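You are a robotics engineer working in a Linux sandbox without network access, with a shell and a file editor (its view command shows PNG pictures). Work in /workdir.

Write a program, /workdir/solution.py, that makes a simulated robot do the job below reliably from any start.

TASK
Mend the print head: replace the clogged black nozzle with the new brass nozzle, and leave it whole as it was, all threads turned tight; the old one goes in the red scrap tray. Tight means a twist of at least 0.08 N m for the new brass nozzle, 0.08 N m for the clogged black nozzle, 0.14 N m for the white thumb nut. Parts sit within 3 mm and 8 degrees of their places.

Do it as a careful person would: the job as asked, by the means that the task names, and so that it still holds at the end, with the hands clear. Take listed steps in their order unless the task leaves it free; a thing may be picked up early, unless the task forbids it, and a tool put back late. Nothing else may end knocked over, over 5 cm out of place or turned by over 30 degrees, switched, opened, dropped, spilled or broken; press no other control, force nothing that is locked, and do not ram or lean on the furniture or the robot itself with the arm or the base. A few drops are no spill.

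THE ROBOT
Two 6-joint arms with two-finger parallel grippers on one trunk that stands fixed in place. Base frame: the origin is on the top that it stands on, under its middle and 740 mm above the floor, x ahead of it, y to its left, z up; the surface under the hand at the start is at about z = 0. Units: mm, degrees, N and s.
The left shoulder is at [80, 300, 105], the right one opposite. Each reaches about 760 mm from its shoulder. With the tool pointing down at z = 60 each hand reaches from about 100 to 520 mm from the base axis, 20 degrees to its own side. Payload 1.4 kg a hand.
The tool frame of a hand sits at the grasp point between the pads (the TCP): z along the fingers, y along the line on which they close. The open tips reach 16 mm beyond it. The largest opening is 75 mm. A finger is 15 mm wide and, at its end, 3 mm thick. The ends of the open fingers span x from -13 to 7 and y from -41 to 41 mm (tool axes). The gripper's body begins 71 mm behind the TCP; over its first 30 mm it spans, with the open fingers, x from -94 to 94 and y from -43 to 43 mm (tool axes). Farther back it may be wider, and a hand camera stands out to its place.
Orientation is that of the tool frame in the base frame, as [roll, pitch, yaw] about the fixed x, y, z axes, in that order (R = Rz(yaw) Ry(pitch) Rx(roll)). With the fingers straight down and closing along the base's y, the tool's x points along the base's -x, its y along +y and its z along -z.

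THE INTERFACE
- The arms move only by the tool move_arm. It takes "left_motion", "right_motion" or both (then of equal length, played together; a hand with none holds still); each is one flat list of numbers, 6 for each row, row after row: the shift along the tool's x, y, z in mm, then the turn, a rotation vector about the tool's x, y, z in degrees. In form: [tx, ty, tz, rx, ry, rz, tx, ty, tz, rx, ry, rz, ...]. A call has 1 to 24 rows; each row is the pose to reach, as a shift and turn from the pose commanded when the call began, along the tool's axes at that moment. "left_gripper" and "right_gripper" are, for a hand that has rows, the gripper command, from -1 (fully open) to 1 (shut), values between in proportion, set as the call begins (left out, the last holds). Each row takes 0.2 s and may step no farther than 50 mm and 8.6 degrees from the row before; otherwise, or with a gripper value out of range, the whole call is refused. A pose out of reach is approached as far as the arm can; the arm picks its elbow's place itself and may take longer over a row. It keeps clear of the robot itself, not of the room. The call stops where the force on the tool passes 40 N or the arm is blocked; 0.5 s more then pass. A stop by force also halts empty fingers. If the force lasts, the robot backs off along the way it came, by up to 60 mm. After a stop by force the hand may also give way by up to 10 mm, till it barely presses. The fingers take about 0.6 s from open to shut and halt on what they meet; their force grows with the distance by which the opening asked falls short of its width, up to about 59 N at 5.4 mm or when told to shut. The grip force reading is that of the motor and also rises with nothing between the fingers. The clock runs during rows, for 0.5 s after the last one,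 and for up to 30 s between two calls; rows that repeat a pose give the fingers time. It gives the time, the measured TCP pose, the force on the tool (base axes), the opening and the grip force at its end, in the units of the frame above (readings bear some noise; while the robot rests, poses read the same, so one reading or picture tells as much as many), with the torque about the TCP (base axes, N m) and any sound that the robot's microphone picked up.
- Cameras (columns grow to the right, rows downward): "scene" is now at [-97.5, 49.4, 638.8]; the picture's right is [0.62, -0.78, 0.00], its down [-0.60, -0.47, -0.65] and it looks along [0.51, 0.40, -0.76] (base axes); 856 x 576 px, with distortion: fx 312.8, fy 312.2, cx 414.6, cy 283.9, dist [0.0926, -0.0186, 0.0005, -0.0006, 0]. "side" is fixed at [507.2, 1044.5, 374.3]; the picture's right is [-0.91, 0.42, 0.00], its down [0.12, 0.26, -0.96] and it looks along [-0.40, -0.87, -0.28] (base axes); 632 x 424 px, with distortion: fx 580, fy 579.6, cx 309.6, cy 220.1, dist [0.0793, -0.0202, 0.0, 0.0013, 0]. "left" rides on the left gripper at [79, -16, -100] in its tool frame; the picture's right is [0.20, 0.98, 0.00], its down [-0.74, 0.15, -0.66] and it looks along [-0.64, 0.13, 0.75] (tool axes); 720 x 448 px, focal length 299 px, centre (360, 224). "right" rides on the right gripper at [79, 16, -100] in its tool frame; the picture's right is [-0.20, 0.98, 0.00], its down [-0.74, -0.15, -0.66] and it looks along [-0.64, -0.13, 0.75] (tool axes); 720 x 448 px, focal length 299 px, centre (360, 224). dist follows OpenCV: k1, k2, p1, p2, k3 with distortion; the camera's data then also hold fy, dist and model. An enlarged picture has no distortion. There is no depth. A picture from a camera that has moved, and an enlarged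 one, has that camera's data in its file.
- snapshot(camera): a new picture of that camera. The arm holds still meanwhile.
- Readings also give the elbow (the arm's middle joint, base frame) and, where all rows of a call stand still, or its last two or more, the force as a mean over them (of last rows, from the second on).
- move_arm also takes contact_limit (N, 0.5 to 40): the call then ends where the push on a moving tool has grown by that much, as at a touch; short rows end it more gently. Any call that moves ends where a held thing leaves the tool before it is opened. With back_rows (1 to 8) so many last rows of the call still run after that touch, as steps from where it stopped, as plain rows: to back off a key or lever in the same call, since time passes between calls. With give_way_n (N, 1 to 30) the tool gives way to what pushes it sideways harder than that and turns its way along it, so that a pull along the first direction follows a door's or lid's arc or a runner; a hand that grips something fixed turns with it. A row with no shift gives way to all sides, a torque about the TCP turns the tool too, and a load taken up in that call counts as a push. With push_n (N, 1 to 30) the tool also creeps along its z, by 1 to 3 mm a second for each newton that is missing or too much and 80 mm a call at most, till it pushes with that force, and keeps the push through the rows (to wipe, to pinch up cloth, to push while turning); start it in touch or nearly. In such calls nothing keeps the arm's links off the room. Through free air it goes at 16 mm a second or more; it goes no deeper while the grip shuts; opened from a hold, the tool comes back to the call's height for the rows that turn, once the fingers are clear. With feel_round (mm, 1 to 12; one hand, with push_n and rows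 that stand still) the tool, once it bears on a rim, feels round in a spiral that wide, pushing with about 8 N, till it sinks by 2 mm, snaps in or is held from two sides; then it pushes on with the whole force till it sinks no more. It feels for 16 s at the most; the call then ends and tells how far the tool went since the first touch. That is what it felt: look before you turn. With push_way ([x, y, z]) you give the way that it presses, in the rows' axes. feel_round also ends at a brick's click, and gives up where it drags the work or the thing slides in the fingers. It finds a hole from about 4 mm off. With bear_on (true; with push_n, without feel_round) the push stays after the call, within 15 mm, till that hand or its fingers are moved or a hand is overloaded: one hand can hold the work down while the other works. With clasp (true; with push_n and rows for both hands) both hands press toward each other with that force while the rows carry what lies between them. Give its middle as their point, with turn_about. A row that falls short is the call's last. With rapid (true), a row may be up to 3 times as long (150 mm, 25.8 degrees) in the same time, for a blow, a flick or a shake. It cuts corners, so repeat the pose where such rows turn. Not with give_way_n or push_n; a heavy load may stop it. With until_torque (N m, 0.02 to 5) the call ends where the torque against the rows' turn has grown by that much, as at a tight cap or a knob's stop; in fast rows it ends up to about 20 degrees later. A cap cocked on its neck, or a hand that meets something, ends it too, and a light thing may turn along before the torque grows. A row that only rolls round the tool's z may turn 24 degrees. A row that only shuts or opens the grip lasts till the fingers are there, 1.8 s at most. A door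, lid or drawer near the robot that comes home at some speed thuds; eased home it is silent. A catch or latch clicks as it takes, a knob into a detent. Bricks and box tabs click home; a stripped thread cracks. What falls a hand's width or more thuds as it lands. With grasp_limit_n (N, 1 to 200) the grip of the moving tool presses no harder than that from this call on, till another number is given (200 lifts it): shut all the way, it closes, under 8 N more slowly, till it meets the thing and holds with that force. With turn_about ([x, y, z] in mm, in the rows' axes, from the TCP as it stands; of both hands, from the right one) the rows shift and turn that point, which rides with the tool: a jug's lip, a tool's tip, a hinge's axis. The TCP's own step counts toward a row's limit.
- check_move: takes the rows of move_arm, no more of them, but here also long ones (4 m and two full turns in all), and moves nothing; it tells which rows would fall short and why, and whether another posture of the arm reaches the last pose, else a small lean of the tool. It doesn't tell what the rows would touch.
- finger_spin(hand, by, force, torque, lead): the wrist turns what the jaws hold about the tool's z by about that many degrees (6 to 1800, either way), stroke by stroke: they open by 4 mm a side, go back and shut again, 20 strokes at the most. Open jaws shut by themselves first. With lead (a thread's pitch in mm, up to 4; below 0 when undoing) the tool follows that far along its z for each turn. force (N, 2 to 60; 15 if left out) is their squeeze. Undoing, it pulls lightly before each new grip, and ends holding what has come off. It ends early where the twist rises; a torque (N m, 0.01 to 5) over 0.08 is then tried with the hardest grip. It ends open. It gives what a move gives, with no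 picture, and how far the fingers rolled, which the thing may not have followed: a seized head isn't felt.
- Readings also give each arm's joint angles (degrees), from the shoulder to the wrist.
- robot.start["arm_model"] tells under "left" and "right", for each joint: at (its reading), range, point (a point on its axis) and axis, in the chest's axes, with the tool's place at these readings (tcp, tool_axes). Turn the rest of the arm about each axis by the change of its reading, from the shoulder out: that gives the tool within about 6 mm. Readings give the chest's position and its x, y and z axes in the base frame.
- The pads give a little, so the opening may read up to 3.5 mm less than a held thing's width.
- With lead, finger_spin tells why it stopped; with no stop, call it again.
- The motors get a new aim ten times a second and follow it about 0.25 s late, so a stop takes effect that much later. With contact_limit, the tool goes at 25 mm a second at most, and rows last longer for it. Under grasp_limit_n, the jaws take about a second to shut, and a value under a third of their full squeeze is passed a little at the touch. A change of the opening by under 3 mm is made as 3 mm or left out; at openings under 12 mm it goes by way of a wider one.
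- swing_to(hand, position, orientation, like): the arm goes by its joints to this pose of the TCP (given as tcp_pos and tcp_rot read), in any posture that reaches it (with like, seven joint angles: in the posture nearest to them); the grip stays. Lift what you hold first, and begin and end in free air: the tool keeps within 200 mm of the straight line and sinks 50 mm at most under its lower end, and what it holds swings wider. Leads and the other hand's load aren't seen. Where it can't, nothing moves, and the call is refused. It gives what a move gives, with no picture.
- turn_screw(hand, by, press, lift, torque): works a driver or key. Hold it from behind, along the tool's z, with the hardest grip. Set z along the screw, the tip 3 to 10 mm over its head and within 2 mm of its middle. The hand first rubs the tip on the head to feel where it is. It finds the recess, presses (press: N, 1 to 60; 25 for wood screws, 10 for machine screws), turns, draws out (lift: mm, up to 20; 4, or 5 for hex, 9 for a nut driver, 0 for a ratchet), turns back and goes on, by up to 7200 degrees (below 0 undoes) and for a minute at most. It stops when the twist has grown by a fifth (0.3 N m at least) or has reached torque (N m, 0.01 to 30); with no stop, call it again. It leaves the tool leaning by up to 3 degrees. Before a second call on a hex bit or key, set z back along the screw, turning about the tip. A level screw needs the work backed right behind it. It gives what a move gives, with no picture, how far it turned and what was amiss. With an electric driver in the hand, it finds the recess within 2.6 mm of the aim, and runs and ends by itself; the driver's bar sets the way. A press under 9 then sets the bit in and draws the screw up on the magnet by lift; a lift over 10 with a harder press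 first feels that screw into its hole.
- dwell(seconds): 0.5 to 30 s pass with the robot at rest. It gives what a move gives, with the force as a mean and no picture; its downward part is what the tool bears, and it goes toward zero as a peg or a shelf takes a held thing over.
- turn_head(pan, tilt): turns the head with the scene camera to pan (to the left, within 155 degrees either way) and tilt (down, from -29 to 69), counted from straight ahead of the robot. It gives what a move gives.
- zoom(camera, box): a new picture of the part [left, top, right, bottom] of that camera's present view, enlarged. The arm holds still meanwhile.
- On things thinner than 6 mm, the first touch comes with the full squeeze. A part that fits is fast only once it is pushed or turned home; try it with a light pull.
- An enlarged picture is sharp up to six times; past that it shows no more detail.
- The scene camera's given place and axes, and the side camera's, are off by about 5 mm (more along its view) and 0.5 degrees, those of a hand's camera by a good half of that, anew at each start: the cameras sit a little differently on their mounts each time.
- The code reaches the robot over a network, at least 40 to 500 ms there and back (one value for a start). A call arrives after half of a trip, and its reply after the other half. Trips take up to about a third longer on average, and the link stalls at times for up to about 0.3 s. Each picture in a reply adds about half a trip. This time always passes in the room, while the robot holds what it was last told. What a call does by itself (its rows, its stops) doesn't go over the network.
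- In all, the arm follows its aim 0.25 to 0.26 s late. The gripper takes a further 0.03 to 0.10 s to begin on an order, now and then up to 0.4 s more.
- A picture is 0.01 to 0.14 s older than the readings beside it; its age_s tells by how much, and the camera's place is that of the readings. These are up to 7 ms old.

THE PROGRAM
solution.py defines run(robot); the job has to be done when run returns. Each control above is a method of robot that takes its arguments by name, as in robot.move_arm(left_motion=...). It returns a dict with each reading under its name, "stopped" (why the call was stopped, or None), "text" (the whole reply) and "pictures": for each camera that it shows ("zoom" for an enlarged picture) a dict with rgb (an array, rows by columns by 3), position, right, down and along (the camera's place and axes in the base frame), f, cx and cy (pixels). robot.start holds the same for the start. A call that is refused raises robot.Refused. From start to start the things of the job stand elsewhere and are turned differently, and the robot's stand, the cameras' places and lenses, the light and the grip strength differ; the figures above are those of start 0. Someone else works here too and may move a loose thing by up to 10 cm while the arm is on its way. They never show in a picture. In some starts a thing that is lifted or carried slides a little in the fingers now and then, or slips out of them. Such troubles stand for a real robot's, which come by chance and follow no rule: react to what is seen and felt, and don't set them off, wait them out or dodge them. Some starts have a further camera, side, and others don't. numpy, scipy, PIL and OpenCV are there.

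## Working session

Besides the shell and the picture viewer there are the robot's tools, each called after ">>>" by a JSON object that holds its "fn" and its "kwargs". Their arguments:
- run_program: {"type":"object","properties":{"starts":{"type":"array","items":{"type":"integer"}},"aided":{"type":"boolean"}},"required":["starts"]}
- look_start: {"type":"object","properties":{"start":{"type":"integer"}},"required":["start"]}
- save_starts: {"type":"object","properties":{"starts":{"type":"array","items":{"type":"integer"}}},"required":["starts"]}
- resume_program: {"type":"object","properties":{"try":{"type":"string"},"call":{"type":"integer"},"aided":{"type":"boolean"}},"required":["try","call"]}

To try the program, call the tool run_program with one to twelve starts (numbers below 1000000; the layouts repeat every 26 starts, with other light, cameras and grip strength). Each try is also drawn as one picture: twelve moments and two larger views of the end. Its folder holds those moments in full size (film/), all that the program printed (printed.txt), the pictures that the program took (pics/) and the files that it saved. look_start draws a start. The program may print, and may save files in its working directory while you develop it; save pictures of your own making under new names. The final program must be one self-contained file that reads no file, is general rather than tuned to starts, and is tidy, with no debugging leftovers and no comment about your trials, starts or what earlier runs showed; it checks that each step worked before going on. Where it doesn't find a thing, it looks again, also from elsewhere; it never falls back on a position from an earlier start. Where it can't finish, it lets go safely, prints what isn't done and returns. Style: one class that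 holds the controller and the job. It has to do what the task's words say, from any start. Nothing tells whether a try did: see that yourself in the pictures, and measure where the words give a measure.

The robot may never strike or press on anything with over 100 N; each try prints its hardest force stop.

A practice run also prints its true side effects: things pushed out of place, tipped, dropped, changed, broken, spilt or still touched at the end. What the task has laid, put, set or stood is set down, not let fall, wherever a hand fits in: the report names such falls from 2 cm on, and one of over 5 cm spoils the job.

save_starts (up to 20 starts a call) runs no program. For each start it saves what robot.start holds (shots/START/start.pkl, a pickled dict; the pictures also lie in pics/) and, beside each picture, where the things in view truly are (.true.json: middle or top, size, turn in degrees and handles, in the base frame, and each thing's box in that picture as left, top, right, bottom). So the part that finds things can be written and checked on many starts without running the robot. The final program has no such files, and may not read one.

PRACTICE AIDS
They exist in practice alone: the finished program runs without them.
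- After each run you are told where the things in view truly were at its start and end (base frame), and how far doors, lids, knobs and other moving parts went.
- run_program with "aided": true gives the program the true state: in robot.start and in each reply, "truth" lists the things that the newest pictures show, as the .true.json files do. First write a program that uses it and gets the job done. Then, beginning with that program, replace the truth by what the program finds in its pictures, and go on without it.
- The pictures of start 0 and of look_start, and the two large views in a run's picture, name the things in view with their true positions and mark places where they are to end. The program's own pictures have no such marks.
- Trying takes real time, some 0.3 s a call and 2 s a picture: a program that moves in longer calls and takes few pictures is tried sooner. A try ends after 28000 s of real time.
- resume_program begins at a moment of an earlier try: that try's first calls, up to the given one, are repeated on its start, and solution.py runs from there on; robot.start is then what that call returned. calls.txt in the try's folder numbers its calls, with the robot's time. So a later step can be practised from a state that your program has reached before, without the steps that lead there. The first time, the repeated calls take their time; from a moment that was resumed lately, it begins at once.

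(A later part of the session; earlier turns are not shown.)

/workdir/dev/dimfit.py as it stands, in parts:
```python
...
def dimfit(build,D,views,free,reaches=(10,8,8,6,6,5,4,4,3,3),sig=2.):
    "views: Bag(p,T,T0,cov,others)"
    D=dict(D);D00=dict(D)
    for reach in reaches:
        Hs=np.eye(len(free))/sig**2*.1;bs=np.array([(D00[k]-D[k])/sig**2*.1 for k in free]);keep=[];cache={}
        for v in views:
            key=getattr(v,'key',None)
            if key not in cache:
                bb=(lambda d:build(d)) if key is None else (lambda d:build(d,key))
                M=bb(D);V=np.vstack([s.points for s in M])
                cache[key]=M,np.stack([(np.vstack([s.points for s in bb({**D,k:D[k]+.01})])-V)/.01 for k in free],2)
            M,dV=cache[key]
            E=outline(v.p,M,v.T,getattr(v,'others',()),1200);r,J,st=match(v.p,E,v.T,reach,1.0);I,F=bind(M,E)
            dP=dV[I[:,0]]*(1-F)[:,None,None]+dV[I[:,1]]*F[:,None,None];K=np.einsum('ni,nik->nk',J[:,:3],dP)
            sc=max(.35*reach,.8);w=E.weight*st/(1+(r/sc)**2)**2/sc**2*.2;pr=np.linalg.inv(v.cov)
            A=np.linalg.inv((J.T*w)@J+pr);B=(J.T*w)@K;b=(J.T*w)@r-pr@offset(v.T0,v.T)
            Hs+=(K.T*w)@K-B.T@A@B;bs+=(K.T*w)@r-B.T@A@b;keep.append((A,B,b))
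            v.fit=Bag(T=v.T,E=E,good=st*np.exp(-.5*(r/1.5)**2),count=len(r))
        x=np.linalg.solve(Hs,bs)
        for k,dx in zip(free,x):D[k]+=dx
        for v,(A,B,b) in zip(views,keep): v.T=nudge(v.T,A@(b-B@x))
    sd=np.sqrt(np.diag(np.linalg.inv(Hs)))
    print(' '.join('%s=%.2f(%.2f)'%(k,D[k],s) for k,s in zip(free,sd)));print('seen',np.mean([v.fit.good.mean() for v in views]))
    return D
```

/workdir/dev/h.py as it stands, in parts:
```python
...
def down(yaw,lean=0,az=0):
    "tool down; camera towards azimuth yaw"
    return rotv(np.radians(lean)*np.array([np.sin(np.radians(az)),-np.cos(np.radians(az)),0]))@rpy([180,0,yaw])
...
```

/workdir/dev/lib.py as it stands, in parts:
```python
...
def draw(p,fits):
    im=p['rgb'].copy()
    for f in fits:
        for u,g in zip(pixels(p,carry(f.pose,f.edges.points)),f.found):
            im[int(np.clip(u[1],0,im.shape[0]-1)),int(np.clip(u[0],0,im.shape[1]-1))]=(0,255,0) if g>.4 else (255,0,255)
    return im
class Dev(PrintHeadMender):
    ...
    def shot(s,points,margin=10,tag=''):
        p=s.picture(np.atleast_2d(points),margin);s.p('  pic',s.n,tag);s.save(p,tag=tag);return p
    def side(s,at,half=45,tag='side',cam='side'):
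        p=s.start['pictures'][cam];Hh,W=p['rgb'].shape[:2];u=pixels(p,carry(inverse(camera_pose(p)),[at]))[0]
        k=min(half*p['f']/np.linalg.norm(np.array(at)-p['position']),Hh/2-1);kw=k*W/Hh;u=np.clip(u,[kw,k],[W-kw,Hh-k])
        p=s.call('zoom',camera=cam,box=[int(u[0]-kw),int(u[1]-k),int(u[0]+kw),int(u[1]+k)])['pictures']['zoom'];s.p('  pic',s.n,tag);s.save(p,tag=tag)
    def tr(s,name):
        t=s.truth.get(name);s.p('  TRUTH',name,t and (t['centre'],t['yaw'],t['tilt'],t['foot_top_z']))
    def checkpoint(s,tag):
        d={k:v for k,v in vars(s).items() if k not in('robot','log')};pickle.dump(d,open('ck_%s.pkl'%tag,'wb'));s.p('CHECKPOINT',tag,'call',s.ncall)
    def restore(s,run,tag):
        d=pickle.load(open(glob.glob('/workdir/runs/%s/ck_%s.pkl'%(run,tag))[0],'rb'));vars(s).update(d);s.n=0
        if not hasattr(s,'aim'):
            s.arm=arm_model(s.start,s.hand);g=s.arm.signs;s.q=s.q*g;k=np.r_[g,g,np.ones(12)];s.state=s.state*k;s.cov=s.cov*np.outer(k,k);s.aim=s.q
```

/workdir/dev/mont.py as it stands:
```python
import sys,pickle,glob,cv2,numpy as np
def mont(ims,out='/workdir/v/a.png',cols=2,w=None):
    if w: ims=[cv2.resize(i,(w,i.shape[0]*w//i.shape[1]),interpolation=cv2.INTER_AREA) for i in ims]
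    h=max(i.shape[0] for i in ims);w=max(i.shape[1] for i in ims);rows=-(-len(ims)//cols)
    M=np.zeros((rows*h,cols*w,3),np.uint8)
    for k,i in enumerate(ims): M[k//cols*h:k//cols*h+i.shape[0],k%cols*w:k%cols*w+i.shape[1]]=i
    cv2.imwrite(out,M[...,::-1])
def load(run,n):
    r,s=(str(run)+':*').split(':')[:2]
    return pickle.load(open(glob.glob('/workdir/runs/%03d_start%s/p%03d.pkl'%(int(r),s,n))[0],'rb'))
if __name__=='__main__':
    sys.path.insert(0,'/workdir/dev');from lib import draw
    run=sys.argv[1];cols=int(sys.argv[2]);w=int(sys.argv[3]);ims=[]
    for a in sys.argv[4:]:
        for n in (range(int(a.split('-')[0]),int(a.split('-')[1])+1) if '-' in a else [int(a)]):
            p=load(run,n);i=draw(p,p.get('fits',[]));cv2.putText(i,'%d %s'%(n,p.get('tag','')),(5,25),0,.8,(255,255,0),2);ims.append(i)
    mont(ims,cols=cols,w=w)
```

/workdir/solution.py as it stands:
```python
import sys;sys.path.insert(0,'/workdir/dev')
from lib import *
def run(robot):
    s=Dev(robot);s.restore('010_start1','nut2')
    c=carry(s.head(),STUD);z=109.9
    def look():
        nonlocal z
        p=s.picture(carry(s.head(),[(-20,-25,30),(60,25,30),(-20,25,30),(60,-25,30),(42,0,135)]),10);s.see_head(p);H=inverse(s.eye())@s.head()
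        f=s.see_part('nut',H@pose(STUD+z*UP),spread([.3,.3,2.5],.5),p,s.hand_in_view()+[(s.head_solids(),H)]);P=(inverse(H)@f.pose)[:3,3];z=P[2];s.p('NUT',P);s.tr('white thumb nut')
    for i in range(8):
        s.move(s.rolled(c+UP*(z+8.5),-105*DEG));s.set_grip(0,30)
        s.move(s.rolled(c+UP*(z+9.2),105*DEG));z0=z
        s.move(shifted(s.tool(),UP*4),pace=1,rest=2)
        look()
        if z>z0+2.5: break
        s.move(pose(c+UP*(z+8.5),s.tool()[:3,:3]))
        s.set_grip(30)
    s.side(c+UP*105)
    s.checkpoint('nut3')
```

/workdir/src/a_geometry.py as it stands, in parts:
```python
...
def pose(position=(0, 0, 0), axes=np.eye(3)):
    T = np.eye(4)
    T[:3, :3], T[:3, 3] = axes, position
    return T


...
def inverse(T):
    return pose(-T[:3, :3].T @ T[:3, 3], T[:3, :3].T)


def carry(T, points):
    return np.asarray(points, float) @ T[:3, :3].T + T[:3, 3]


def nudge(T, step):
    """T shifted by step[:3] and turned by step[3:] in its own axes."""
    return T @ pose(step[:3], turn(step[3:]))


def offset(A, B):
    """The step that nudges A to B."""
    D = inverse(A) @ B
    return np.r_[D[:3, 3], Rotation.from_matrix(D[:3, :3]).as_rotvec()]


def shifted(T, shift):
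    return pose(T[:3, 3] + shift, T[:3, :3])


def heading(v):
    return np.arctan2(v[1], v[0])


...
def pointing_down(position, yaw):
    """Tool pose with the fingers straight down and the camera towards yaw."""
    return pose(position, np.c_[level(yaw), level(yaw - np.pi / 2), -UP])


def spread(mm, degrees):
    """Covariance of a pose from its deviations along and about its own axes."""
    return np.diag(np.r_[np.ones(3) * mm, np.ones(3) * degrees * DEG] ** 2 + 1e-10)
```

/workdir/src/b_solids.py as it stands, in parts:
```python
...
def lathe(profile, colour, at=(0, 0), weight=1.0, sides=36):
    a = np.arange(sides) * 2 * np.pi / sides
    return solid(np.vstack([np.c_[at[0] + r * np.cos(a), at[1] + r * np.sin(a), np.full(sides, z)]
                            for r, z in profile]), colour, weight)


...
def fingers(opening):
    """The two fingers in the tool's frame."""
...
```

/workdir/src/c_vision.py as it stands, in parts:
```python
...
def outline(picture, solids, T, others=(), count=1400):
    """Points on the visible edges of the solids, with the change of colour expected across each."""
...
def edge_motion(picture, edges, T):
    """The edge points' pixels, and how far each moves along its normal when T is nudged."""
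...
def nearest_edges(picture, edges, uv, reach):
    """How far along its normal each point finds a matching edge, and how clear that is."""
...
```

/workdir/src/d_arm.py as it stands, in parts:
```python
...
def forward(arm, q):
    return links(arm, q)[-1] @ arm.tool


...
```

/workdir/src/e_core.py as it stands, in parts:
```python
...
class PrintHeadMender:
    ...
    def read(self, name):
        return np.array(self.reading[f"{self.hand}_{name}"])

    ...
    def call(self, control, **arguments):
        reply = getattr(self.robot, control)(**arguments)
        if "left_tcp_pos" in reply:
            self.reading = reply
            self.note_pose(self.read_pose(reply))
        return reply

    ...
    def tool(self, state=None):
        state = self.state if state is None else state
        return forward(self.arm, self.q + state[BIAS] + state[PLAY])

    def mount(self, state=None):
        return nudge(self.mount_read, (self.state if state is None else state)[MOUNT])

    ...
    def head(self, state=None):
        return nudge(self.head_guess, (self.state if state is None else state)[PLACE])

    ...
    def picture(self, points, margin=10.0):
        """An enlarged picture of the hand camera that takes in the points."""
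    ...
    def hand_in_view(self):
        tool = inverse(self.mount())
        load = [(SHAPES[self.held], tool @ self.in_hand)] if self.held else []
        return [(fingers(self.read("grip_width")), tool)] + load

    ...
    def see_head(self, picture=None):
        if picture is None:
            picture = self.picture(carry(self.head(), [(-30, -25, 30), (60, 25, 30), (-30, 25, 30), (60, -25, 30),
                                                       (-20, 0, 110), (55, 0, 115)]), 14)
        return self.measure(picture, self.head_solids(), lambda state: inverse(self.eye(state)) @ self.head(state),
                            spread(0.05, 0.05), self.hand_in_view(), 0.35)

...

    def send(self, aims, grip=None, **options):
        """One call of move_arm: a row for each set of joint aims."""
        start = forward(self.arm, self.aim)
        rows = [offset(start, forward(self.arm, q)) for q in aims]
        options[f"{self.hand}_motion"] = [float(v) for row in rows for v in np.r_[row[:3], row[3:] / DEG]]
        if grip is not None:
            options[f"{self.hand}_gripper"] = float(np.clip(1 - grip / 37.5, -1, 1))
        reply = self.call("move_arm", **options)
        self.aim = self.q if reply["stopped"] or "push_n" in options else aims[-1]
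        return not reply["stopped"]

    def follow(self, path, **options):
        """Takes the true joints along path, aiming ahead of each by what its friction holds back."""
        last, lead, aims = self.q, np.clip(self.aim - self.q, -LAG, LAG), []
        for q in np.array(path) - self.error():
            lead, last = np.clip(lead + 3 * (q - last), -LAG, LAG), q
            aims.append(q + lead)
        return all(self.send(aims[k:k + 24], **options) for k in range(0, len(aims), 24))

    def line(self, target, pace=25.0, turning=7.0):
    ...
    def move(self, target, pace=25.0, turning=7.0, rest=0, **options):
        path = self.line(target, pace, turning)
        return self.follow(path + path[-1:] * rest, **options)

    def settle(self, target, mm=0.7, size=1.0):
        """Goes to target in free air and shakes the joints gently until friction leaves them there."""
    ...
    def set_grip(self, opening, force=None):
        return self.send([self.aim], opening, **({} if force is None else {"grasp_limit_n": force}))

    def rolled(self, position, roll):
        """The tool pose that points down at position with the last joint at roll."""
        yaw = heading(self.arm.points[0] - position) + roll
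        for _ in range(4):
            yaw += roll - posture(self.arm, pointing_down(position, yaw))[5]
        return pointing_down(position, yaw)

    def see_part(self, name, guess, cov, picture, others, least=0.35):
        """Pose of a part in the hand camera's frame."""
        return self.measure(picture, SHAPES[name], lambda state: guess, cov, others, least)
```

```bash
cd /workdir && python3 - <<'E'
s=open('src/e_core.py').read()
s=s.replace('''        return all(self.send(aims[k:k + 24], **options) for k in range(0, len(aims), 24))
''','''        return self.send(aims, **options)
''')
a=s.index('    def send(self');b=s.index('    def follow')
s=s[:a]+'''    def send(self, aims, grip=None, **options):
        """Gives the arm these joint aims, a row each; tells whether it went through without a stop."""
        most, queue = np.array([48, 8.3 * DEG]) * (3 if options.get("rapid") else 1), []
        for a, b in zip([self.aim, *aims], aims):
            step = np.linalg.norm(offset(forward(self.arm, a), forward(self.arm, b)).reshape(2, 3), axis=1)
            queue += list(np.linspace(a, b, int((step / most).max()) + 2)[1:])
        if grip is not None:
            options[f"{self.hand}_gripper"] = float(np.clip(1 - grip / 37.5, -1, 1))
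        for k in range(0, len(queue), 24):
            rows = [offset(forward(self.arm, self.aim), forward(self.arm, q)) for q in queue[k:k + 24]]
            options[f"{self.hand}_motion"] = [float(v) for row in rows for v in np.r_[row[:3], row[3:] / DEG]]
            stopped = self.call("move_arm", **options)["stopped"]
            self.aim = self.q if stopped or "push_n" in options else queue[k:k + 24][-1]
            if stopped:
                return False
        return True

'''+s[b:]
open('src/e_core.py','w').write(s)
s=open('solution.py').read()
s=s.replace("-105*DEG));s.set_grip(0,30)","-105*DEG),turning=16,rapid=True);s.set_grip(0,30)").replace("105*DEG));z0=z","105*DEG),turning=12,rapid=True);z0=z").replace("s.set_grip(30)","s.set_grip(34)").replace("UP*4),pace","UP*2.5),pace").replace("z0+2.5","z0+1.8")
open('solution.py','w').write(s)
E
```

```text
(no output)
```

>>> {"fn": "resume_program", "kwargs": {"try": "010_start1", "call": 81, "aided": true}}

```text
start 1: the program ran to its end; ended at 179 s after 27 calls; force stops 0; side effects: hot nut is still touched; picture: runs/016_start1/film.png
truly, at the start (base frame, mm): fan duct middle [287.0, 317.0, 90.0], turned -135.0 degrees; new brass nozzle middle [132.0, 200.0, 9.0], turned -22.0 degrees; heater sock middle [299.0, 329.0, 80.0], turned -135.0 degrees; white thumb nut middle [269.0, 299.0, 105.0], turned -135.0 degrees; clogged black nozzle middle [299.0, 329.0, 86.0], turned -135.0 degrees; red scrap tray inside top [433.0, 566.0, 4.0], turned -145.0 degrees; print head leaflet middle [527.0, 148.0, 133.0], turned -132.0 degrees; brass brush middle [194.0, -363.0, 9.0], turned -123.0 degrees; red scrap tray middle [433.0, 566.0, 14.0], turned -145.0 degrees; nozzle stand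 middle [156.0, 114.0, 9.0], turned -128.0 degrees
truly, at the end (base frame, mm): fan duct middle [287.0, 317.0, 90.0], turned -135.0 degrees; new brass nozzle middle [132.0, 200.0, 9.0], turned -22.0 degrees; heater sock middle [299.0, 329.0, 80.0], turned -135.0 degrees; white thumb nut middle [268.0, 300.0, 114.0], turned -142.0 degrees; clogged black nozzle middle [299.0, 329.0, 86.0], turned -135.0 degrees; red scrap tray inside top [433.0, 566.0, 4.0], turned -145.0 degrees; brass brush middle [194.0, -363.0, 9.0], turned -123.0 degrees; nozzle stand middle [156.0, 114.0, 9.0], turned -128.0 degrees; print head leaflet middle [527.0, 148.0, 133.0], turned -132.0 degrees; red scrap tray middle [433.0, 566.0, 14.0], turned -145.0 degrees
```

```bash
cd /workdir && dev/lg | grep -v pic | cut -c1-170
```

```text
/workdir/runs/016_start1
#82 133s/2 12r {'rapid': True} -> p [41.4 -3.6 119.3] z [-0.4 -0.4] j6 -100 F [-1.1 -2 0 ] Tz 0.03 w 30.0 0.0
#83 135s/3 1r {'grasp_limit_n': 30, 'gripper': 1.0} -> p [40.9 -0.2 119 ] z [-0.2 0.1] j6 -102 F [0.8 -0.3 -0.8] Tz 0.07 w 20.8 28.8
#84 139s/8 18r {'rapid': True} -> p [43.4 0.9 119.6] z [0 0.6] j6 106 F [3.5 -0.2 0.2] Tz -0.05 w 20.8 28.9
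#85 140s/9 5r -> p [42.7 0.8 120.1] z [0.1 0.5] j6 108 F [1.8 -0.6 -12.4] Tz 0.09 w 20.8 29.7
NUT [42.12 -0.02 110.56]
 TRUTH white thumb nut ([269.0, 299.0, 109.0], -120.0, 0, [102.0, 115.0])
#87 142s/12 1r -> p [41.8 0.4 119.2] z [0.2 0.5] j6 108 F [0.6 -4.8 0.7] Tz 0.07 w 20.8 29.5
#88 143s/13 1r {'gripper': 0.09} -> p [42.5 -1 119 ] z [0.4 0.3] j6 108 F [-0.6 -1.9 -1.7] Tz 0.0 w 34.0 0.1
#89 146s/14 14r {'rapid': True} -> p [41.6 -3.3 119.5] z [-0.1 -0.5] j6 -101 F [2.3 -1.7 1.1] Tz 0.03 w 34.0 0.1
#90 148s/16 1r {'grasp_limit_n': 30, 'gripper': 1.0} -> p [40.9 -0.4 119.3] z [-0.3 0 ] j6 -102 F [4 -0.8 2.1] Tz 0.06 w 20.8 29.7
#91 152s/20 18r {'rapid': True} -> p [43.1 1.1 119.8] z [-0.1 0.6] j6 106 F [3.4 0.2 -0.2] Tz -0.07 w 20.8 29.7
#92 153s/21 5r -> p [42.8 0.7 120.3] z [0.1 0.4] j6 108 F [-3.1 -1.4 -13.5] Tz 0.06 w 20.8 29.2
NUT [42.12 -0.05 111.02]
 TRUTH white thumb nut ([269.0, 299.0, 109.0], 112.0, 0, [103.0, 116.0])
#94 155s/23 1r -> p [41.9 0.5 119.9] z [0.4 0.6] j6 107 F [-0.1 -4.7 -0.2] Tz 0.07 w 20.8 29.8
#95 156s/24 1r {'gripper': 0.09} -> p [41.8 0.1 120 ] z [0.2 0.5] j6 107 F [2.4 -0.3 1.2] Tz 0.01 w 34.0 0.2
#96 159s/26 14r {'rapid': True} -> p [42.5 -3.9 119.8] z [-0.1 -0.4] j6 -99 F [3.3 0 2.3] Tz 0.04 w 34.0 0.2
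#97 160s/27 1r {'grasp_limit_n': 30, 'gripper': 1.0} -> p [40.8 -0.6 119.2] z [-0.3 -0.1] j6 -102 F [3.2 -0.4 -0.4] Tz 0.02 w 20.8 30.3
#98 164s/31 18r {'rapid': True} -> p [43.1 0.7 119.8] z [0 0.3] j6 106 F [3.5 1.3 0.1] Tz -0.06 w 20.8 29.5
#99 166s/33 5r -> p [42.2 0.5 120.4] z [0.2 0.3] j6 107 F [-0.5 -5.2 -13.9] Tz 0.08 w 20.8 30.0
NUT [42.09 -0.05 111.82]
 TRUTH white thumb nut ([269.0, 299.0, 110.0], -15.0, 0, [103.0, 116.0])
#101 167s/35 1r -> p [42.1 0.2 119.9] z [0.6 0.8] j6 107 F [-2.3 -5.7 -9.1] Tz 0.03 w 20.8 30.7
#102 168s/35 1r {'gripper': 0.09} -> p [42 -1.4 120.9] z [0.5 0.7] j6 107 F [2 -1.1 -0.6] Tz 0.04 w 34.0 0.0
#103 172s/37 14r {'rapid': True} -> p [41.9 -2.9 120.7] z [-0.1 -0.4] j6 -100 F [3.2 -0.9 2 ] Tz 0.05 w 34.0 0.1
#104 173s/38 1r {'grasp_limit_n': 30, 'gripper': 1.0} -> p [41.2 -0.1 120.6] z [-0.4 0 ] j6 -102 F [0.5 1 0.6] Tz 0.05 w 20.8 30.1
#105 177s/42 18r {'rapid': True} -> p [43.2 0.9 122 ] z [0.1 0.7] j6 106 F [3.3 2.1 2.7] Tz -0.06 w 20.8 29.8
#106 178s/44 5r -> p [42.9 -0.2 124.1] z [0.3 0.5] j6 107 F [0.2 -1 -3 ] Tz 0.02 w 20.8 30.0
NUT [42.05 -0.25 116.82]
 TRUTH white thumb nut ([268.0, 300.0, 114.0], -142.0, 1, [107.0, 120.0])
CHECKPOINT nut3 call 108
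```

```bash
cd /workdir
cat > solution.py <<'E'
import sys;sys.path.insert(0,'/workdir/dev')
from lib import *
def run(robot):
    s=Dev(robot);s.restore('016_start1','nut3')
    H=s.head();c=carry(H,STUD);hy=heading(H[:3,0])
    def views(tag,at,z=140,rolls=(-100,-30,40,105)):
        for r in rolls:
            T=s.rolled(carry(s.head(),at)+UP*z,r*DEG);T=shifted(T,-T[:3,0]*22);s.move(T,turning=14,rapid=True)
            s.see_head();s.shot(carry(s.head(),[(-15,0,70),(55,0,100),(0,0,105),(42,15,82),(42,-15,82)]),8,tag)
        s.side(carry(s.head(),[21,0,85]),35)
    def inhand(name,z):
        p=s.picture(carry(s.tool(),[(0,0,z)]),45 if name=='duct' else 22)
        g=inverse(s.mount())@s.in_hand;f=s.see_part(name,g,spread([1.5,1.5,1.5],[2,2,2]),p,s.hand_in_view()[:1]);s.in_hand=s.mount()@f.pose;s.held=name;s.p('INHAND',s.in_hand[:3,3],s.in_hand[:3,2]/DEG)
    def park(xy,zt):
        s.move(s.rolled(np.r_[xy,135],0),turning=14,rapid=True);s.move(s.rolled(np.r_[xy,zt+8],0));s.move(s.rolled(np.r_[xy,zt-5],0),pace=1.5,contact_limit=6)
        s.set_grip(s.read('grip_width')+14);s.held=None;s.move(shifted(s.tool(),UP*40));s.shot([np.r_[xy,5]],45,'parked');s.move(shifted(s.tool(),UP*70))
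    s.move(shifted(s.tool(),UP*20));s.in_hand=pose([0,0,8.8],np.diag([1,-1,-1.]));inhand('nut',8.8)
    park([230,440],8.5+8.8);s.tr('white thumb nut')
    s.set_grip(60);views('stud',[21,0,0],rolls=(-60,60))
    T=pointing_down(c+UP*118,hy);s.set_grip(46);s.settle(T);s.see_head();c=carry(s.head(),STUD);s.move(pointing_down(c+UP*99,hy),pace=5);s.set_grip(0,30)
    s.in_hand=inverse(s.tool())@s.head()@SEATS['duct'];s.fitted.remove('duct');s.checkpoint('ductgrip')
    for k in range(1,7): s.move(pointing_down(c+UP*(99+k*k*1.1),hy),pace=3)
    inhand('duct',9);s.side(c+UP*110,55)
    park([340,470],8+9);s.tr('fan duct')
    s.set_grip(70);views('sock',[21,0,0])
    c=carry(s.head(),[0,0,0]);s.set_grip(40);s.settle(s.rolled(c+UP*120,0));s.see_head();c=carry(s.head(),[0,0,0]);s.move(s.rolled(c+UP*93,0),pace=5);s.set_grip(0,20)
    s.in_hand=inverse(s.tool())@s.head()@SEATS['sock'];s.fitted.remove('sock');s.checkpoint('sockgrip')
    for k in range(1,7): s.move(s.rolled(c+UP*(93+k*k*1.3),0),pace=3);s.tr('heater sock')
    inhand('sock',9);s.side(c+UP*110,55)
    park([260,510],27);s.tr('heater sock')
    s.set_grip(70);views('nozzle',[10,0,0])
    s.checkpoint('bare')
E
```

```text
(no output)
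```

>>> {"fn": "resume_program", "kwargs": {"try": "016_start1", "call": 108, "aided": true}}

```text
start 1: the program ran to its end; ended at 276 s after 90 calls; force stops 0; side effects: none; picture: runs/017_start1/film.png
truly, at the start (base frame, mm): fan duct middle [287.0, 317.0, 90.0], turned -135.0 degrees; new brass nozzle middle [132.0, 200.0, 9.0], turned -22.0 degrees; heater sock middle [299.0, 329.0, 80.0], turned -135.0 degrees; white thumb nut middle [269.0, 299.0, 105.0], turned -135.0 degrees; clogged black nozzle middle [299.0, 329.0, 86.0], turned -135.0 degrees; red scrap tray inside top [433.0, 566.0, 4.0], turned -145.0 degrees; print head leaflet middle [527.0, 148.0, 133.0], turned -132.0 degrees; brass brush middle [194.0, -363.0, 9.0], turned -123.0 degrees; red scrap tray middle [433.0, 566.0, 14.0], turned -145.0 degrees; nozzle stand middle [156.0, 114.0, 9.0], turned -128.0 degrees
truly, at the end (base frame, mm): fan duct middle [365.0, 482.0, 5.0], turned -149.0 degrees; new brass nozzle middle [132.0, 200.0, 9.0], turned -22.0 degrees; heater sock middle [263.0, 504.0, 14.0], turned -95.0 degrees; white thumb nut middle [229.0, 439.0, 7.0], turned 142.0 degrees; clogged black nozzle middle [299.0, 329.0, 86.0], turned -135.0 degrees; red scrap tray inside top [433.0, 566.0, 4.0], turned -145.0 degrees; brass brush middle [194.0, -363.0, 9.0], turned -123.0 degrees; nozzle stand middle [156.0, 114.0, 9.0], turned -128.0 degrees; red scrap tray middle [433.0, 566.0, 14.0], turned -145.0 degrees; print head leaflet middle [527.0, 148.0, 133.0], turned -132.0 degrees
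```

```bash
cd /workdir && dev/lg | cut -c1-190
```

```text
/workdir/runs/017_start1
#109 180s/43 1r -> p [41.9 0.2 144.2] z [-0.1 0.6] j6 107 F [-3.6 -2 -3.7] Tz 0.04 w 20.8 30.2
 pic 0 see_part score 0.37 n 972 surprise [-1.3 -0.1 0.1 -0.9 2.9 0 ]
INHAND [-1.31 0.05 8.72] [2.86 -0.91 -57.22]
#111 183s/46 8r {'rapid': True} -> p [-27.5 -128.4 135.6] z [0 -0.6] j6 5 F [-2.5 -4.4 -3.1] Tz 0.02 w 20.8 30.9
#112 184s/48 5r -> p [-26.2 -129.2 26.9] z [0.1 -0.3] j6 3 F [-0.9 -0.9 2.4] Tz 0.07 w 20.8 30.0
#113 187s/50 10r {'contact_limit': 6} -> p [-26.3 -130.2 18.4] z [0.2 -0.3] j6 3 F [-3.5 -2.5 0.2] Tz -0.02 w 20.8 30.3 stopped in row 9 (left hand): the force on the tool changed by as much
#114 188s/51 1r {'gripper': 0.07} -> p [-26.2 -130.5 18.6] z [0.2 -0.4] j6 3 F [0.1 -0.5 0.7] Tz 0.0 w 34.8 0.0
#115 189s/51 2r -> p [-29.8 -130 58.4] z [-0.8 -0.1] j6 3 F [1 -0.6 -2.7] Tz 0.09 w 34.8 0.0
 pic 1 parked
#117 190s/52 3r -> p [-32.1 -128.5 127.6] z [-1.6 -0.1] j6 3 F [0.4 0.4 -2.1] Tz 0.05 w 34.8 0.0
 TRUTH white thumb nut ([229.0, 439.0, 7.0], 142.0, 0, [0.0, 13.0])
#118 191s/53 1r {'gripper': -0.6} -> p [-28 -129.3 129.1] z [-0.5 -0.2] j6 3 F [-0.6 -1.7 -3.1] Tz 0.05 w 60.0 0.0
#119 193s/54 8r {'rapid': True} -> p [32 20.3 140.2] z [0.3 0.9] j6 -52 F [-4.2 0.8 -3 ] Tz 0.02 w 60.0 0.1
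 pic 2 see_head score 0.72 n 638 surprise [-0.8 0.6 -0.3 0 0 -0.4]
 pic 3 stud
#122 196s/56 10r {'rapid': True} -> p [3.6 -12.5 140.3] z [-0.3 0.1] j6 57 F [4.8 0.2 2 ] Tz -0.07 w 60.0 0.0
 pic 4 see_head score 0.77 n 492 surprise [-0.6 -0.9 -0.5 -0.2 0 0.5]
 pic 5 stud
 pic 6 side
#126 198s/59 1r {'gripper': -0.23} -> p [4.2 -13.2 140.5] z [-0.1 0.2] j6 58 F [5.3 0.4 2.9] Tz -0.04 w 45.6 0.1
#127 199s/60 5r -> p [41.8 -0.1 118.1] z [-0.3 0.3] j6 40 F [0.9 -0.1 2.1] Tz 0.07 w 45.6 0.2
#128 202s/61 8r -> p [41.4 -0.1 118.9] z [-0.4 0.4] j6 40 F [4.9 0.8 1.8] Tz -0.03 w 45.6 0.1
#129 204s/62 8r -> p [43.3 -0.7 117.5] z [0.1 0 ] j6 40 F [-4.2 -0.2 -2.4] Tz 0.01 w 45.6 0.0
#130 206s/63 8r -> p [43 -0.9 117.8] z [0.1 0 ] j6 40 F [-4.4 -1.8 -3.2] Tz 0.01 w 45.6 0.0
 pic 7 see_head score 0.70 n 689 surprise [0.9 1.3 0 0.2 -0.1 0.1]
#132 208s/65 4r -> p [42.8 0.2 99.8] z [0 0.4] j6 40 F [0.4 -0.7 1.8] Tz 0.01 w 45.6 0.1
#133 209s/66 1r {'grasp_limit_n': 30, 'gripper': 1.0} -> p [42.7 0.5 99.3] z [0 0.3] j6 40 F [-2.5 -0.2 2.2] Tz 0.03 w 33.6 29.6
CHECKPOINT ductgrip call 133
#134 210s/67 1r -> p [42.2 -0.5 100.5] z [-0.1 0.1] j6 40 F [-1.5 -0.5 -2.5] Tz -0.03 w 33.6 29.2
#135 210s/68 1r -> p [41.9 -0.2 103.3] z [-0.2 0.1] j6 40 F [0.2 -0.7 -3.2] Tz -0.03 w 33.6 29.3
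#136 211s/69 2r -> p [42 0.5 107.8] z [-0.2 0.1] j6 40 F [-1 0.4 -3.1] Tz -0.04 w 33.6 29.2
#137 212s/70 3r -> p [41.6 -0.1 116.5] z [-0.2 0.1] j6 40 F [0.4 -1.3 -2.7] Tz -0.06 w 33.6 29.2
#138 214s/72 4r -> p [41.6 0 126.1] z [-0.2 0.1] j6 40 F [1 -0.6 -4 ] Tz -0.05 w 33.6 29.2
#139 215s/74 5r -> p [42.1 0.5 138.7] z [-0.2 0 ] j6 40 F [-3.1 -0.2 -4.1] Tz -0.1 w 33.6 29.0
 pic 8 see_part score 0.59 n 896 surprise [-0.5 0.4 -0.8 -0.5 0.3 0.1]
INHAND [-1.13 0.07 10.17] [0.22 -0.82 -57.29]
 pic 9 side
#142 218s/79 8r {'rapid': True} -> p [-129.4 -71.6 135.8] z [-0.9 -0.2] j6 4 F [-5.1 -4.6 -3.4] Tz 0.1 w 33.6 29.2
#143 220s/81 5r -> p [-124.1 -70.4 26.6] z [0.7 0.1] j6 3 F [1 0.6 0.7] Tz 0.1 w 33.6 28.8
#144 222s/84 10r {'contact_limit': 6} -> p [-127.1 -69.4 19.6] z [0.1 0.1] j6 3 F [-0.1 -0.2 1.7] Tz 0.0 w 33.6 29.0 stopped in row 9 (left hand): the force on the tool changed by as much as
#145 223s/85 1r {'gripper': -0.27} -> p [-127 -69.1 19.7] z [0.1 0 ] j6 3 F [1 1.1 0.4] Tz -0.06 w 47.6 0.0
#146 224s/85 2r -> p [-129.9 -67.4 56.4] z [-0.6 0.2] j6 3 F [-0.3 1.6 -2.6] Tz -0.04 w 47.6 0.1
 pic 10 parked
#148 225s/86 3r -> p [-131.9 -64.6 123.5] z [-1.4 0.3] j6 3 F [0.1 0.8 -2.1] Tz -0.05 w 47.6 0.0
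 TRUTH fan duct ([365.0, 482.0, 5.0], -149.0, 13, [-11.0, 21.0])
#149 226s/87 1r {'gripper': -0.87} -> p [-128 -66.1 125 ] z [-0.4 0.1] j6 3 F [0.9 1 -0.8] Tz -0.03 w 69.6 0.1
#150 228s/88 10r {'rapid': True} -> p [43.1 12.8 137.7] z [0.1 0 ] j6 -88 F [2.9 -1 3.1] Tz 0.08 w 69.6 0.0
 pic 11 see_head score 0.67 n 572 surprise [-0.8 0.9 0.3 0.1 0.1 -0.6]
 pic 12 sock
#153 231s/90 6r {'rapid': True} -> p [13.3 23.1 137.6] z [-0.5 -0.2] j6 -26 F [-5.2 -0.3 -2.8] Tz -0.05 w 69.6 0.0
 pic 13 see_head score 0.69 n 625 surprise [0.5 -0.4 0.1 0 -0.1 0.4]
 pic 14 sock
#156 233s/92 6r {'rapid': True} -> p [-0.8 -2.3 137.9] z [-0.1 -0.5] j6 39 F [1.3 0 -0.4] Tz -0.07 w 69.6 0.0
 pic 15 see_head score 0.68 n 644 surprise [0.6 0.4 -0.3 0 -0.1 0.2]
 pic 16 sock
#159 235s/95 5r {'rapid': True} -> p [17.8 -19.9 137.6] z [-0.1 -0.3] j6 101 F [3.2 -0.9 2.3] Tz -0.04 w 69.6 0.1
 pic 17 see_head score 0.56 n 742 surprise [-1.4 -0.4 -0.3 -0.1 0.1 0.3]
 pic 18 sock
 pic 19 side
#163 237s/97 1r {'gripper': -0.07} -> p [18 -19.7 137.8] z [0.1 -0.1] j6 104 F [0.5 -0.9 -1.7] Tz -0.04 w 40.0 0.0
#164 241s/99 17r -> p [0.7 4.4 119.1] z [-0.3 0.4] j6 5 F [-4.3 -0.2 -0.5] Tz 0.07 w 40.0 0.0
#165 243s/100 8r -> p [0.7 2.5 118.3] z [-0.2 -0.3] j6 4 F [-1.2 -0.2 0.4] Tz -0.02 w 40.0 0.0
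#166 245s/101 8r -> p [-0.4 0 119.5] z [-0.3 -0.3] j6 3 F [-6.2 -0.8 -2.7] Tz 0.0 w 40.0 0.1
 pic 20 see_head score 0.71 n 601 surprise [0.5 -0.4 0.1 -0.1 -0.1 -0.2]
#168 247s/103 6r -> p [0.8 0.2 92.4] z [-0.1 0.3] j6 3 F [-2.5 -0.8 1.4] Tz 0.06 w 40.0 0.1
#169 249s/105 1r {'grasp_limit_n': 20, 'gripper': 1.0} -> p [0.7 0.3 92 ] z [0.1 0.1] j6 3 F [-5.8 -1.3 -0.2] Tz 0.03 w 27.6 17.5
CHECKPOINT sockgrip call 169
#170 249s/106 1r -> p [0.5 -0.8 92.3] z [0.1 0 ] j6 3 F [-8.7 -1.1 -8.4] Tz -0.11 w 27.6 17.1
 TRUTH heater sock ([299.0, 329.0, 80.0], -135.0, 0, [66.0, 93.0])
#171 250s/107 2r -> p [0.5 -0.1 97.8] z [0.1 -0.2] j6 3 F [-0.2 0.7 -3.1] Tz -0.04 w 27.6 17.3 heard: pop
 TRUTH heater sock ([299.0, 329.0, 85.0], -135.0, 0, [72.0, 99.0])
#172 252s/108 3r -> p [0.2 0 104.3] z [0.2 -0.2] j6 3 F [-1.2 -0.7 -2.8] Tz -0.06 w 27.6 17.0
 TRUTH heater sock ([300.0, 329.0, 92.0], -134.0, 0, [78.0, 105.0])
#173 253s/109 4r -> p [0 0.1 113 ] z [0.1 -0.1] j6 3 F [0.6 -0.7 -3.4] Tz 0.05 w 27.6 17.1
 TRUTH heater sock ([300.0, 329.0, 101.0], -134.0, 0, [87.0, 114.0])
#174 254s/111 5r -> p [0 0.9 125.4] z [-0.1 0 ] j6 3 F [1 0.1 -3.8] Tz 0.05 w 27.6 17.3
 TRUTH heater sock ([300.0, 329.0, 113.0], -134.0, 0, [99.0, 126.0])
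#175 256s/112 5r -> p [-0.3 0.2 139.5] z [-0.2 0.1] j6 3 F [-0.2 0.1 -3.2] Tz 0.09 w 27.6 16.8
 TRUTH heater sock ([300.0, 329.0, 127.0], -134.0, 0, [113.0, 141.0])
 pic 21 see_part score 0.77 n 984 surprise [0 0.7 -0.7 0.3 0.7 0.2]
INHAND [-0.87 0.09 7.67] [0.66 -0.37 -57.29]
 pic 22 side
#178 259s/116 8r {'rapid': True} -> p [-99.3 -155.7 134.8] z [-0.3 0.2] j6 3 F [-5.2 -3.4 -2.8] Tz -0.03 w 27.6 17.0
#179 260s/118 4r -> p [-94.7 -152.2 36.8] z [0.8 0.1] j6 3 F [-1.1 0 1.8] Tz -0.07 w 27.6 16.6
#180 263s/121 11r {'contact_limit': 6} -> p [-97.6 -153.1 28.1] z [0.2 0.2] j6 3 F [-1.4 -1.5 1.1] Tz 0.1 w 27.6 16.9 stopped in row 10 (left hand): the force on the tool changed by as much 
#181 264s/121 1r {'gripper': -0.11} -> p [-97 -153.2 28 ] z [0.3 0.1] j6 3 F [2.5 1.3 0.9] Tz 0.07 w 41.6 0.0
#182 265s/122 2r -> p [-98.9 -153.5 65.7] z [-0.5 0 ] j6 3 F [0.8 -0.4 -1.5] Tz 0.05 w 41.6 0.1
 pic 23 parked
#184 266s/123 3r -> p [-102.3 -153.6 134.2] z [-1.5 0.1] j6 3 F [-2.7 -3.4 -1.1] Tz 0.04 w 41.6 0.1
 TRUTH heater sock ([263.0, 504.0, 14.0], -95.0, 0, [0.0, 27.0])
#185 267s/123 1r {'gripper': -0.87} -> p [-97.8 -154.2 135.2] z [-0.5 0 ] j6 3 F [0.2 -1.7 -1.5] Tz 0.07 w 69.6 0.0
#186 270s/124 11r {'rapid': True} -> p [33.3 8.3 136.8] z [0.2 -0.2] j6 -90 F [4.3 -0.6 2 ] Tz 0.08 w 69.6 0.1
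 pic 24 see_head score 0.65 n 645 surprise [-0.8 1 0.8 0.2 0.2 -0.4]
 pic 25 nozzle
#189 272s/127 6r {'rapid': True} -> p [4.3 18.5 137.9] z [-0.4 -0.5] j6 -27 F [-5.1 0.4 -2.8] Tz -0.03 w 69.6 0.1
 pic 26 see_head score 0.64 n 704 surprise [1 -1.1 -0.2 -0.1 -0.1 0.6]
 pic 27 nozzle
#192 274s/129 6r {'rapid': True} -> p [-9.5 -7.2 137.4] z [0.1 -0.6] j6 38 F [5 1.2 1.1] Tz -0.06 w 69.6 0.1
 pic 28 see_head score 0.63 n 630 surprise [0.2 1 -0.2 0.1 -0.1 0.3]
 pic 29 nozzle
#195 276s/131 5r {'rapid': True} -> p [7.4 -23.9 138.2] z [0 -0.5] j6 100 F [4.2 0.1 1.8] Tz -0.07 w 69.6 0.0
 pic 30 see_head score 0.53 n 786 surprise [-1.3 -0.4 -0.2 -0.1 0.2 0.3]
 pic 31 nozzle
 pic 32 side
CHECKPOINT bare call 198
```

```bash
cd /workdir && python3 dev/mont.py 17:1 3 560 0 3 6 8 9 10 14 18 19 22 27 32
```

```text
(no output)
```

View /workdir/v/a.png

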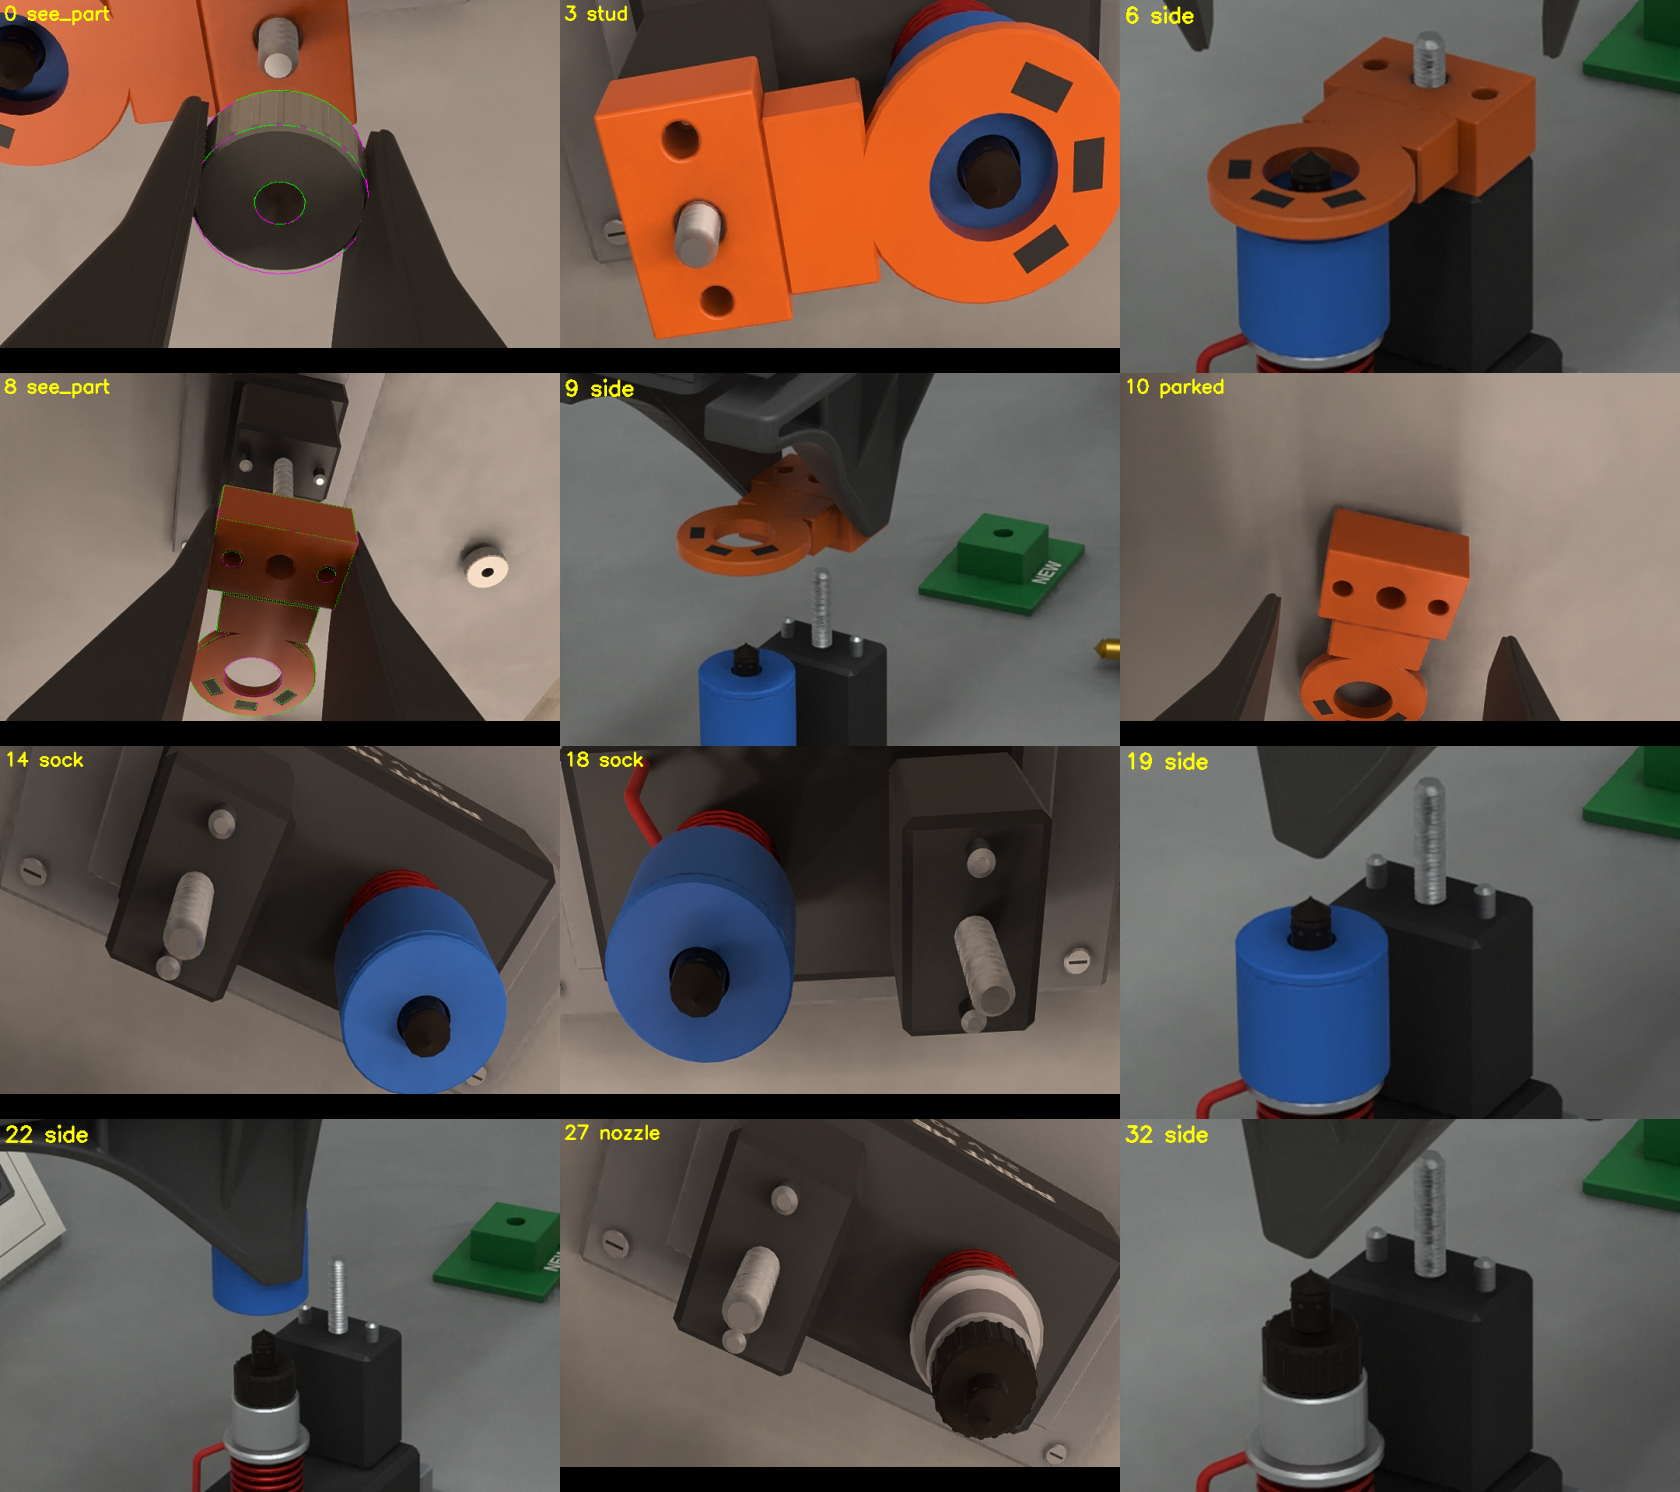

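```bash
cd /workdir
cat > dev/dim2.py <<'E'
"fit dimensions: make(D)->solids in a frame; views: list of (picture, T_cam_frame, others, fixed solids in that frame, free pose?)"
from lib import *
from mont import load,mont
def dimfit(make,D,views,its=6,free=None,sig=2.0,cov=spread(1.5,.7)):
    D=dict(D);names=list(free or D);D0=dict(D)
    for it in range(its):
        A=np.eye(len(names))/sig**2;b=np.array([(D0[n]-D[n])/sig**2 for n in names]);fits=[]
        for v in views:
            p,T,others,key=v[:4];S=make(D,key);E=outline(p,S,T,others,3000)
            uv,J=edge_motion(p,E,T);reach=[14,10,6,4,3,3,3,3][it];miss,clear=nearest_edges(p,E,uv,reach)
            G=np.zeros((len(miss),len(names)))
            for k,n in enumerate(names):
                S2=make({**D,n:D[n]+.05},key)
                for o in np.unique(E.owner):
                    d=(S2[o].points-S[o].points)/.05
                    if np.abs(d).max()<1e-9: continue
                    i=np.flatnonzero(E.owner==o);P=S[o].points;ed=S[o].edges;a,bb=ed[:,0],ed[:,1]
                    t=np.clip(((E.points[i,None]-a)*(bb-a)).sum(2)/((bb-a)**2).sum(1),0,1);j=np.linalg.norm(a+t[...,None]*(bb-a)-E.points[i,None],axis=2).argmin(1);t=t[np.arange(len(i)),j][:,None]
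                    ia=np.linalg.norm(P-a[j,None],axis=2).argmin(1);ib=np.linalg.norm(P-bb[j,None],axis=2).argmin(1)
                    G[i,k]=(J[i,:3]*(d[ia]*(1-t)+d[ib]*t)).sum(1)
            sc=max(.35*reach,.8);w=E.weight*clear/(1+(miss/sc)**2)**(1 if it<2 else 2)/sc**2*min(1,200/len(miss))
            Hp=(J.T*w)@J+np.linalg.inv(cov);Hc=(J.T*w)@G;gp=(J.T*w)@miss
            A+=(G.T*w)@G-Hc.T@np.linalg.solve(Hp,Hc);b+=(G.T*w)@miss-Hc.T@np.linalg.solve(Hp,gp)
            v[4:]=[(Hp,Hc,gp)];fits.append(Bag(pose=T,edges=E,found=clear*np.exp(-.5*(miss/1.5)**2)))
        x=np.linalg.solve(A,b)
        for n,d in zip(names,x): D[n]+=d
        for v in views: Hp,Hc,gp=v[4];v[1]=nudge(v[1],np.linalg.solve(Hp,gp-Hc@x))
    print(' '.join('%s=%.2f(%.2f)'%(n,D[n],s) for n,s in zip(names,np.sqrt(np.diag(np.linalg.inv(A))))));print('scores',np.array([f.found.mean() for f in fits]))
    return D,fits
E
cat > dev/t10.py <<'E'
from dim2 import *
D=dict(st=107,sr=3,stip=1.9,pz=88,pr=2,ptip=1.2,px0=31.4,px1=52.4,py=16.5,pc=1.5,ptop=82,fr=12.5,fz=66,hr=10,hz=79,cr=9.3,cz=90,nr=4,nz=98,sk=14,skz=93,skh=4.6)
DARK=(45,36,30)
def make(D,key):
    d=Bag(**D)
    S=HEAD[:4]+HEAD[5:]+[box((d.px0,d.px1),(-d.py,d.py),(40,d.ptop),BLACK,chamfer=d.pc),lathe([(d.sr,82),(d.sr,d.st-1.5),(d.stip,d.st)],ALLOY,(42,0),2,24)]
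    S+=[lathe([(d.pr,82),(d.pr,d.pz-1),(d.ptip,d.pz)],ALLOY,(42,y),2,20) for y in(-12,12)]
    S+=[rod(d.fr,(64,d.fz),ALLOY),rod(d.hr,(66,d.hz),ALLOY),rod(d.cr,(d.hz,d.cz),DARK),lathe([(d.nr,90),(d.nr,d.nz),(.5,102)],DARK,sides=20)]
    if key=='sock': S+=[rod(d.sk,(66,d.skz),BLUE),rod(d.skh,(90,d.skz+.05),(15,20,35))]
    return S
V=[]
for n in (11,13,15,17,24,26,28,30,12,14,16,18,25,27,29,31):
    p=load('17:1',n);V.append([p,inverse(p['eye'])@p['head'],[(fingers(p['width']),inverse(p['mount']))],'sock' if n<20 else 'bare'])
D,F=dimfit(make,D,V,8)
mont([draw(V[i][0],[F[i]]) for i in (9,11,12,13,14,15)],cols=2)
E
cd dev; python3 t10.py
```

```text
st=106.92(0.13) sr=3.07(0.01) stip=2.05(0.04) pz=86.92(0.10) pr=1.52(0.12) ptip=2.10(0.02) px0=30.95(0.02) px1=52.94(0.02) py=16.97(0.02) pc=1.47(0.02) ptop=81.86(0.08) fr=13.02(0.03) fz=64.86(0.22) hr=9.89(0.04) hz=79.04(0.20) cr=9.04(0.03) cz=89.10(0.15) nr=3.89(0.03) nz=97.90(0.16) sk=13.95(0.02) skz=92.81(0.12) skh=4.32(0.04)
scores [0.72 0.71 0.74 0.66 0.7  0.7  0.73 0.66 0.73 0.77 0.68 0.72 0.71 0.73 0.69 0.66]
```

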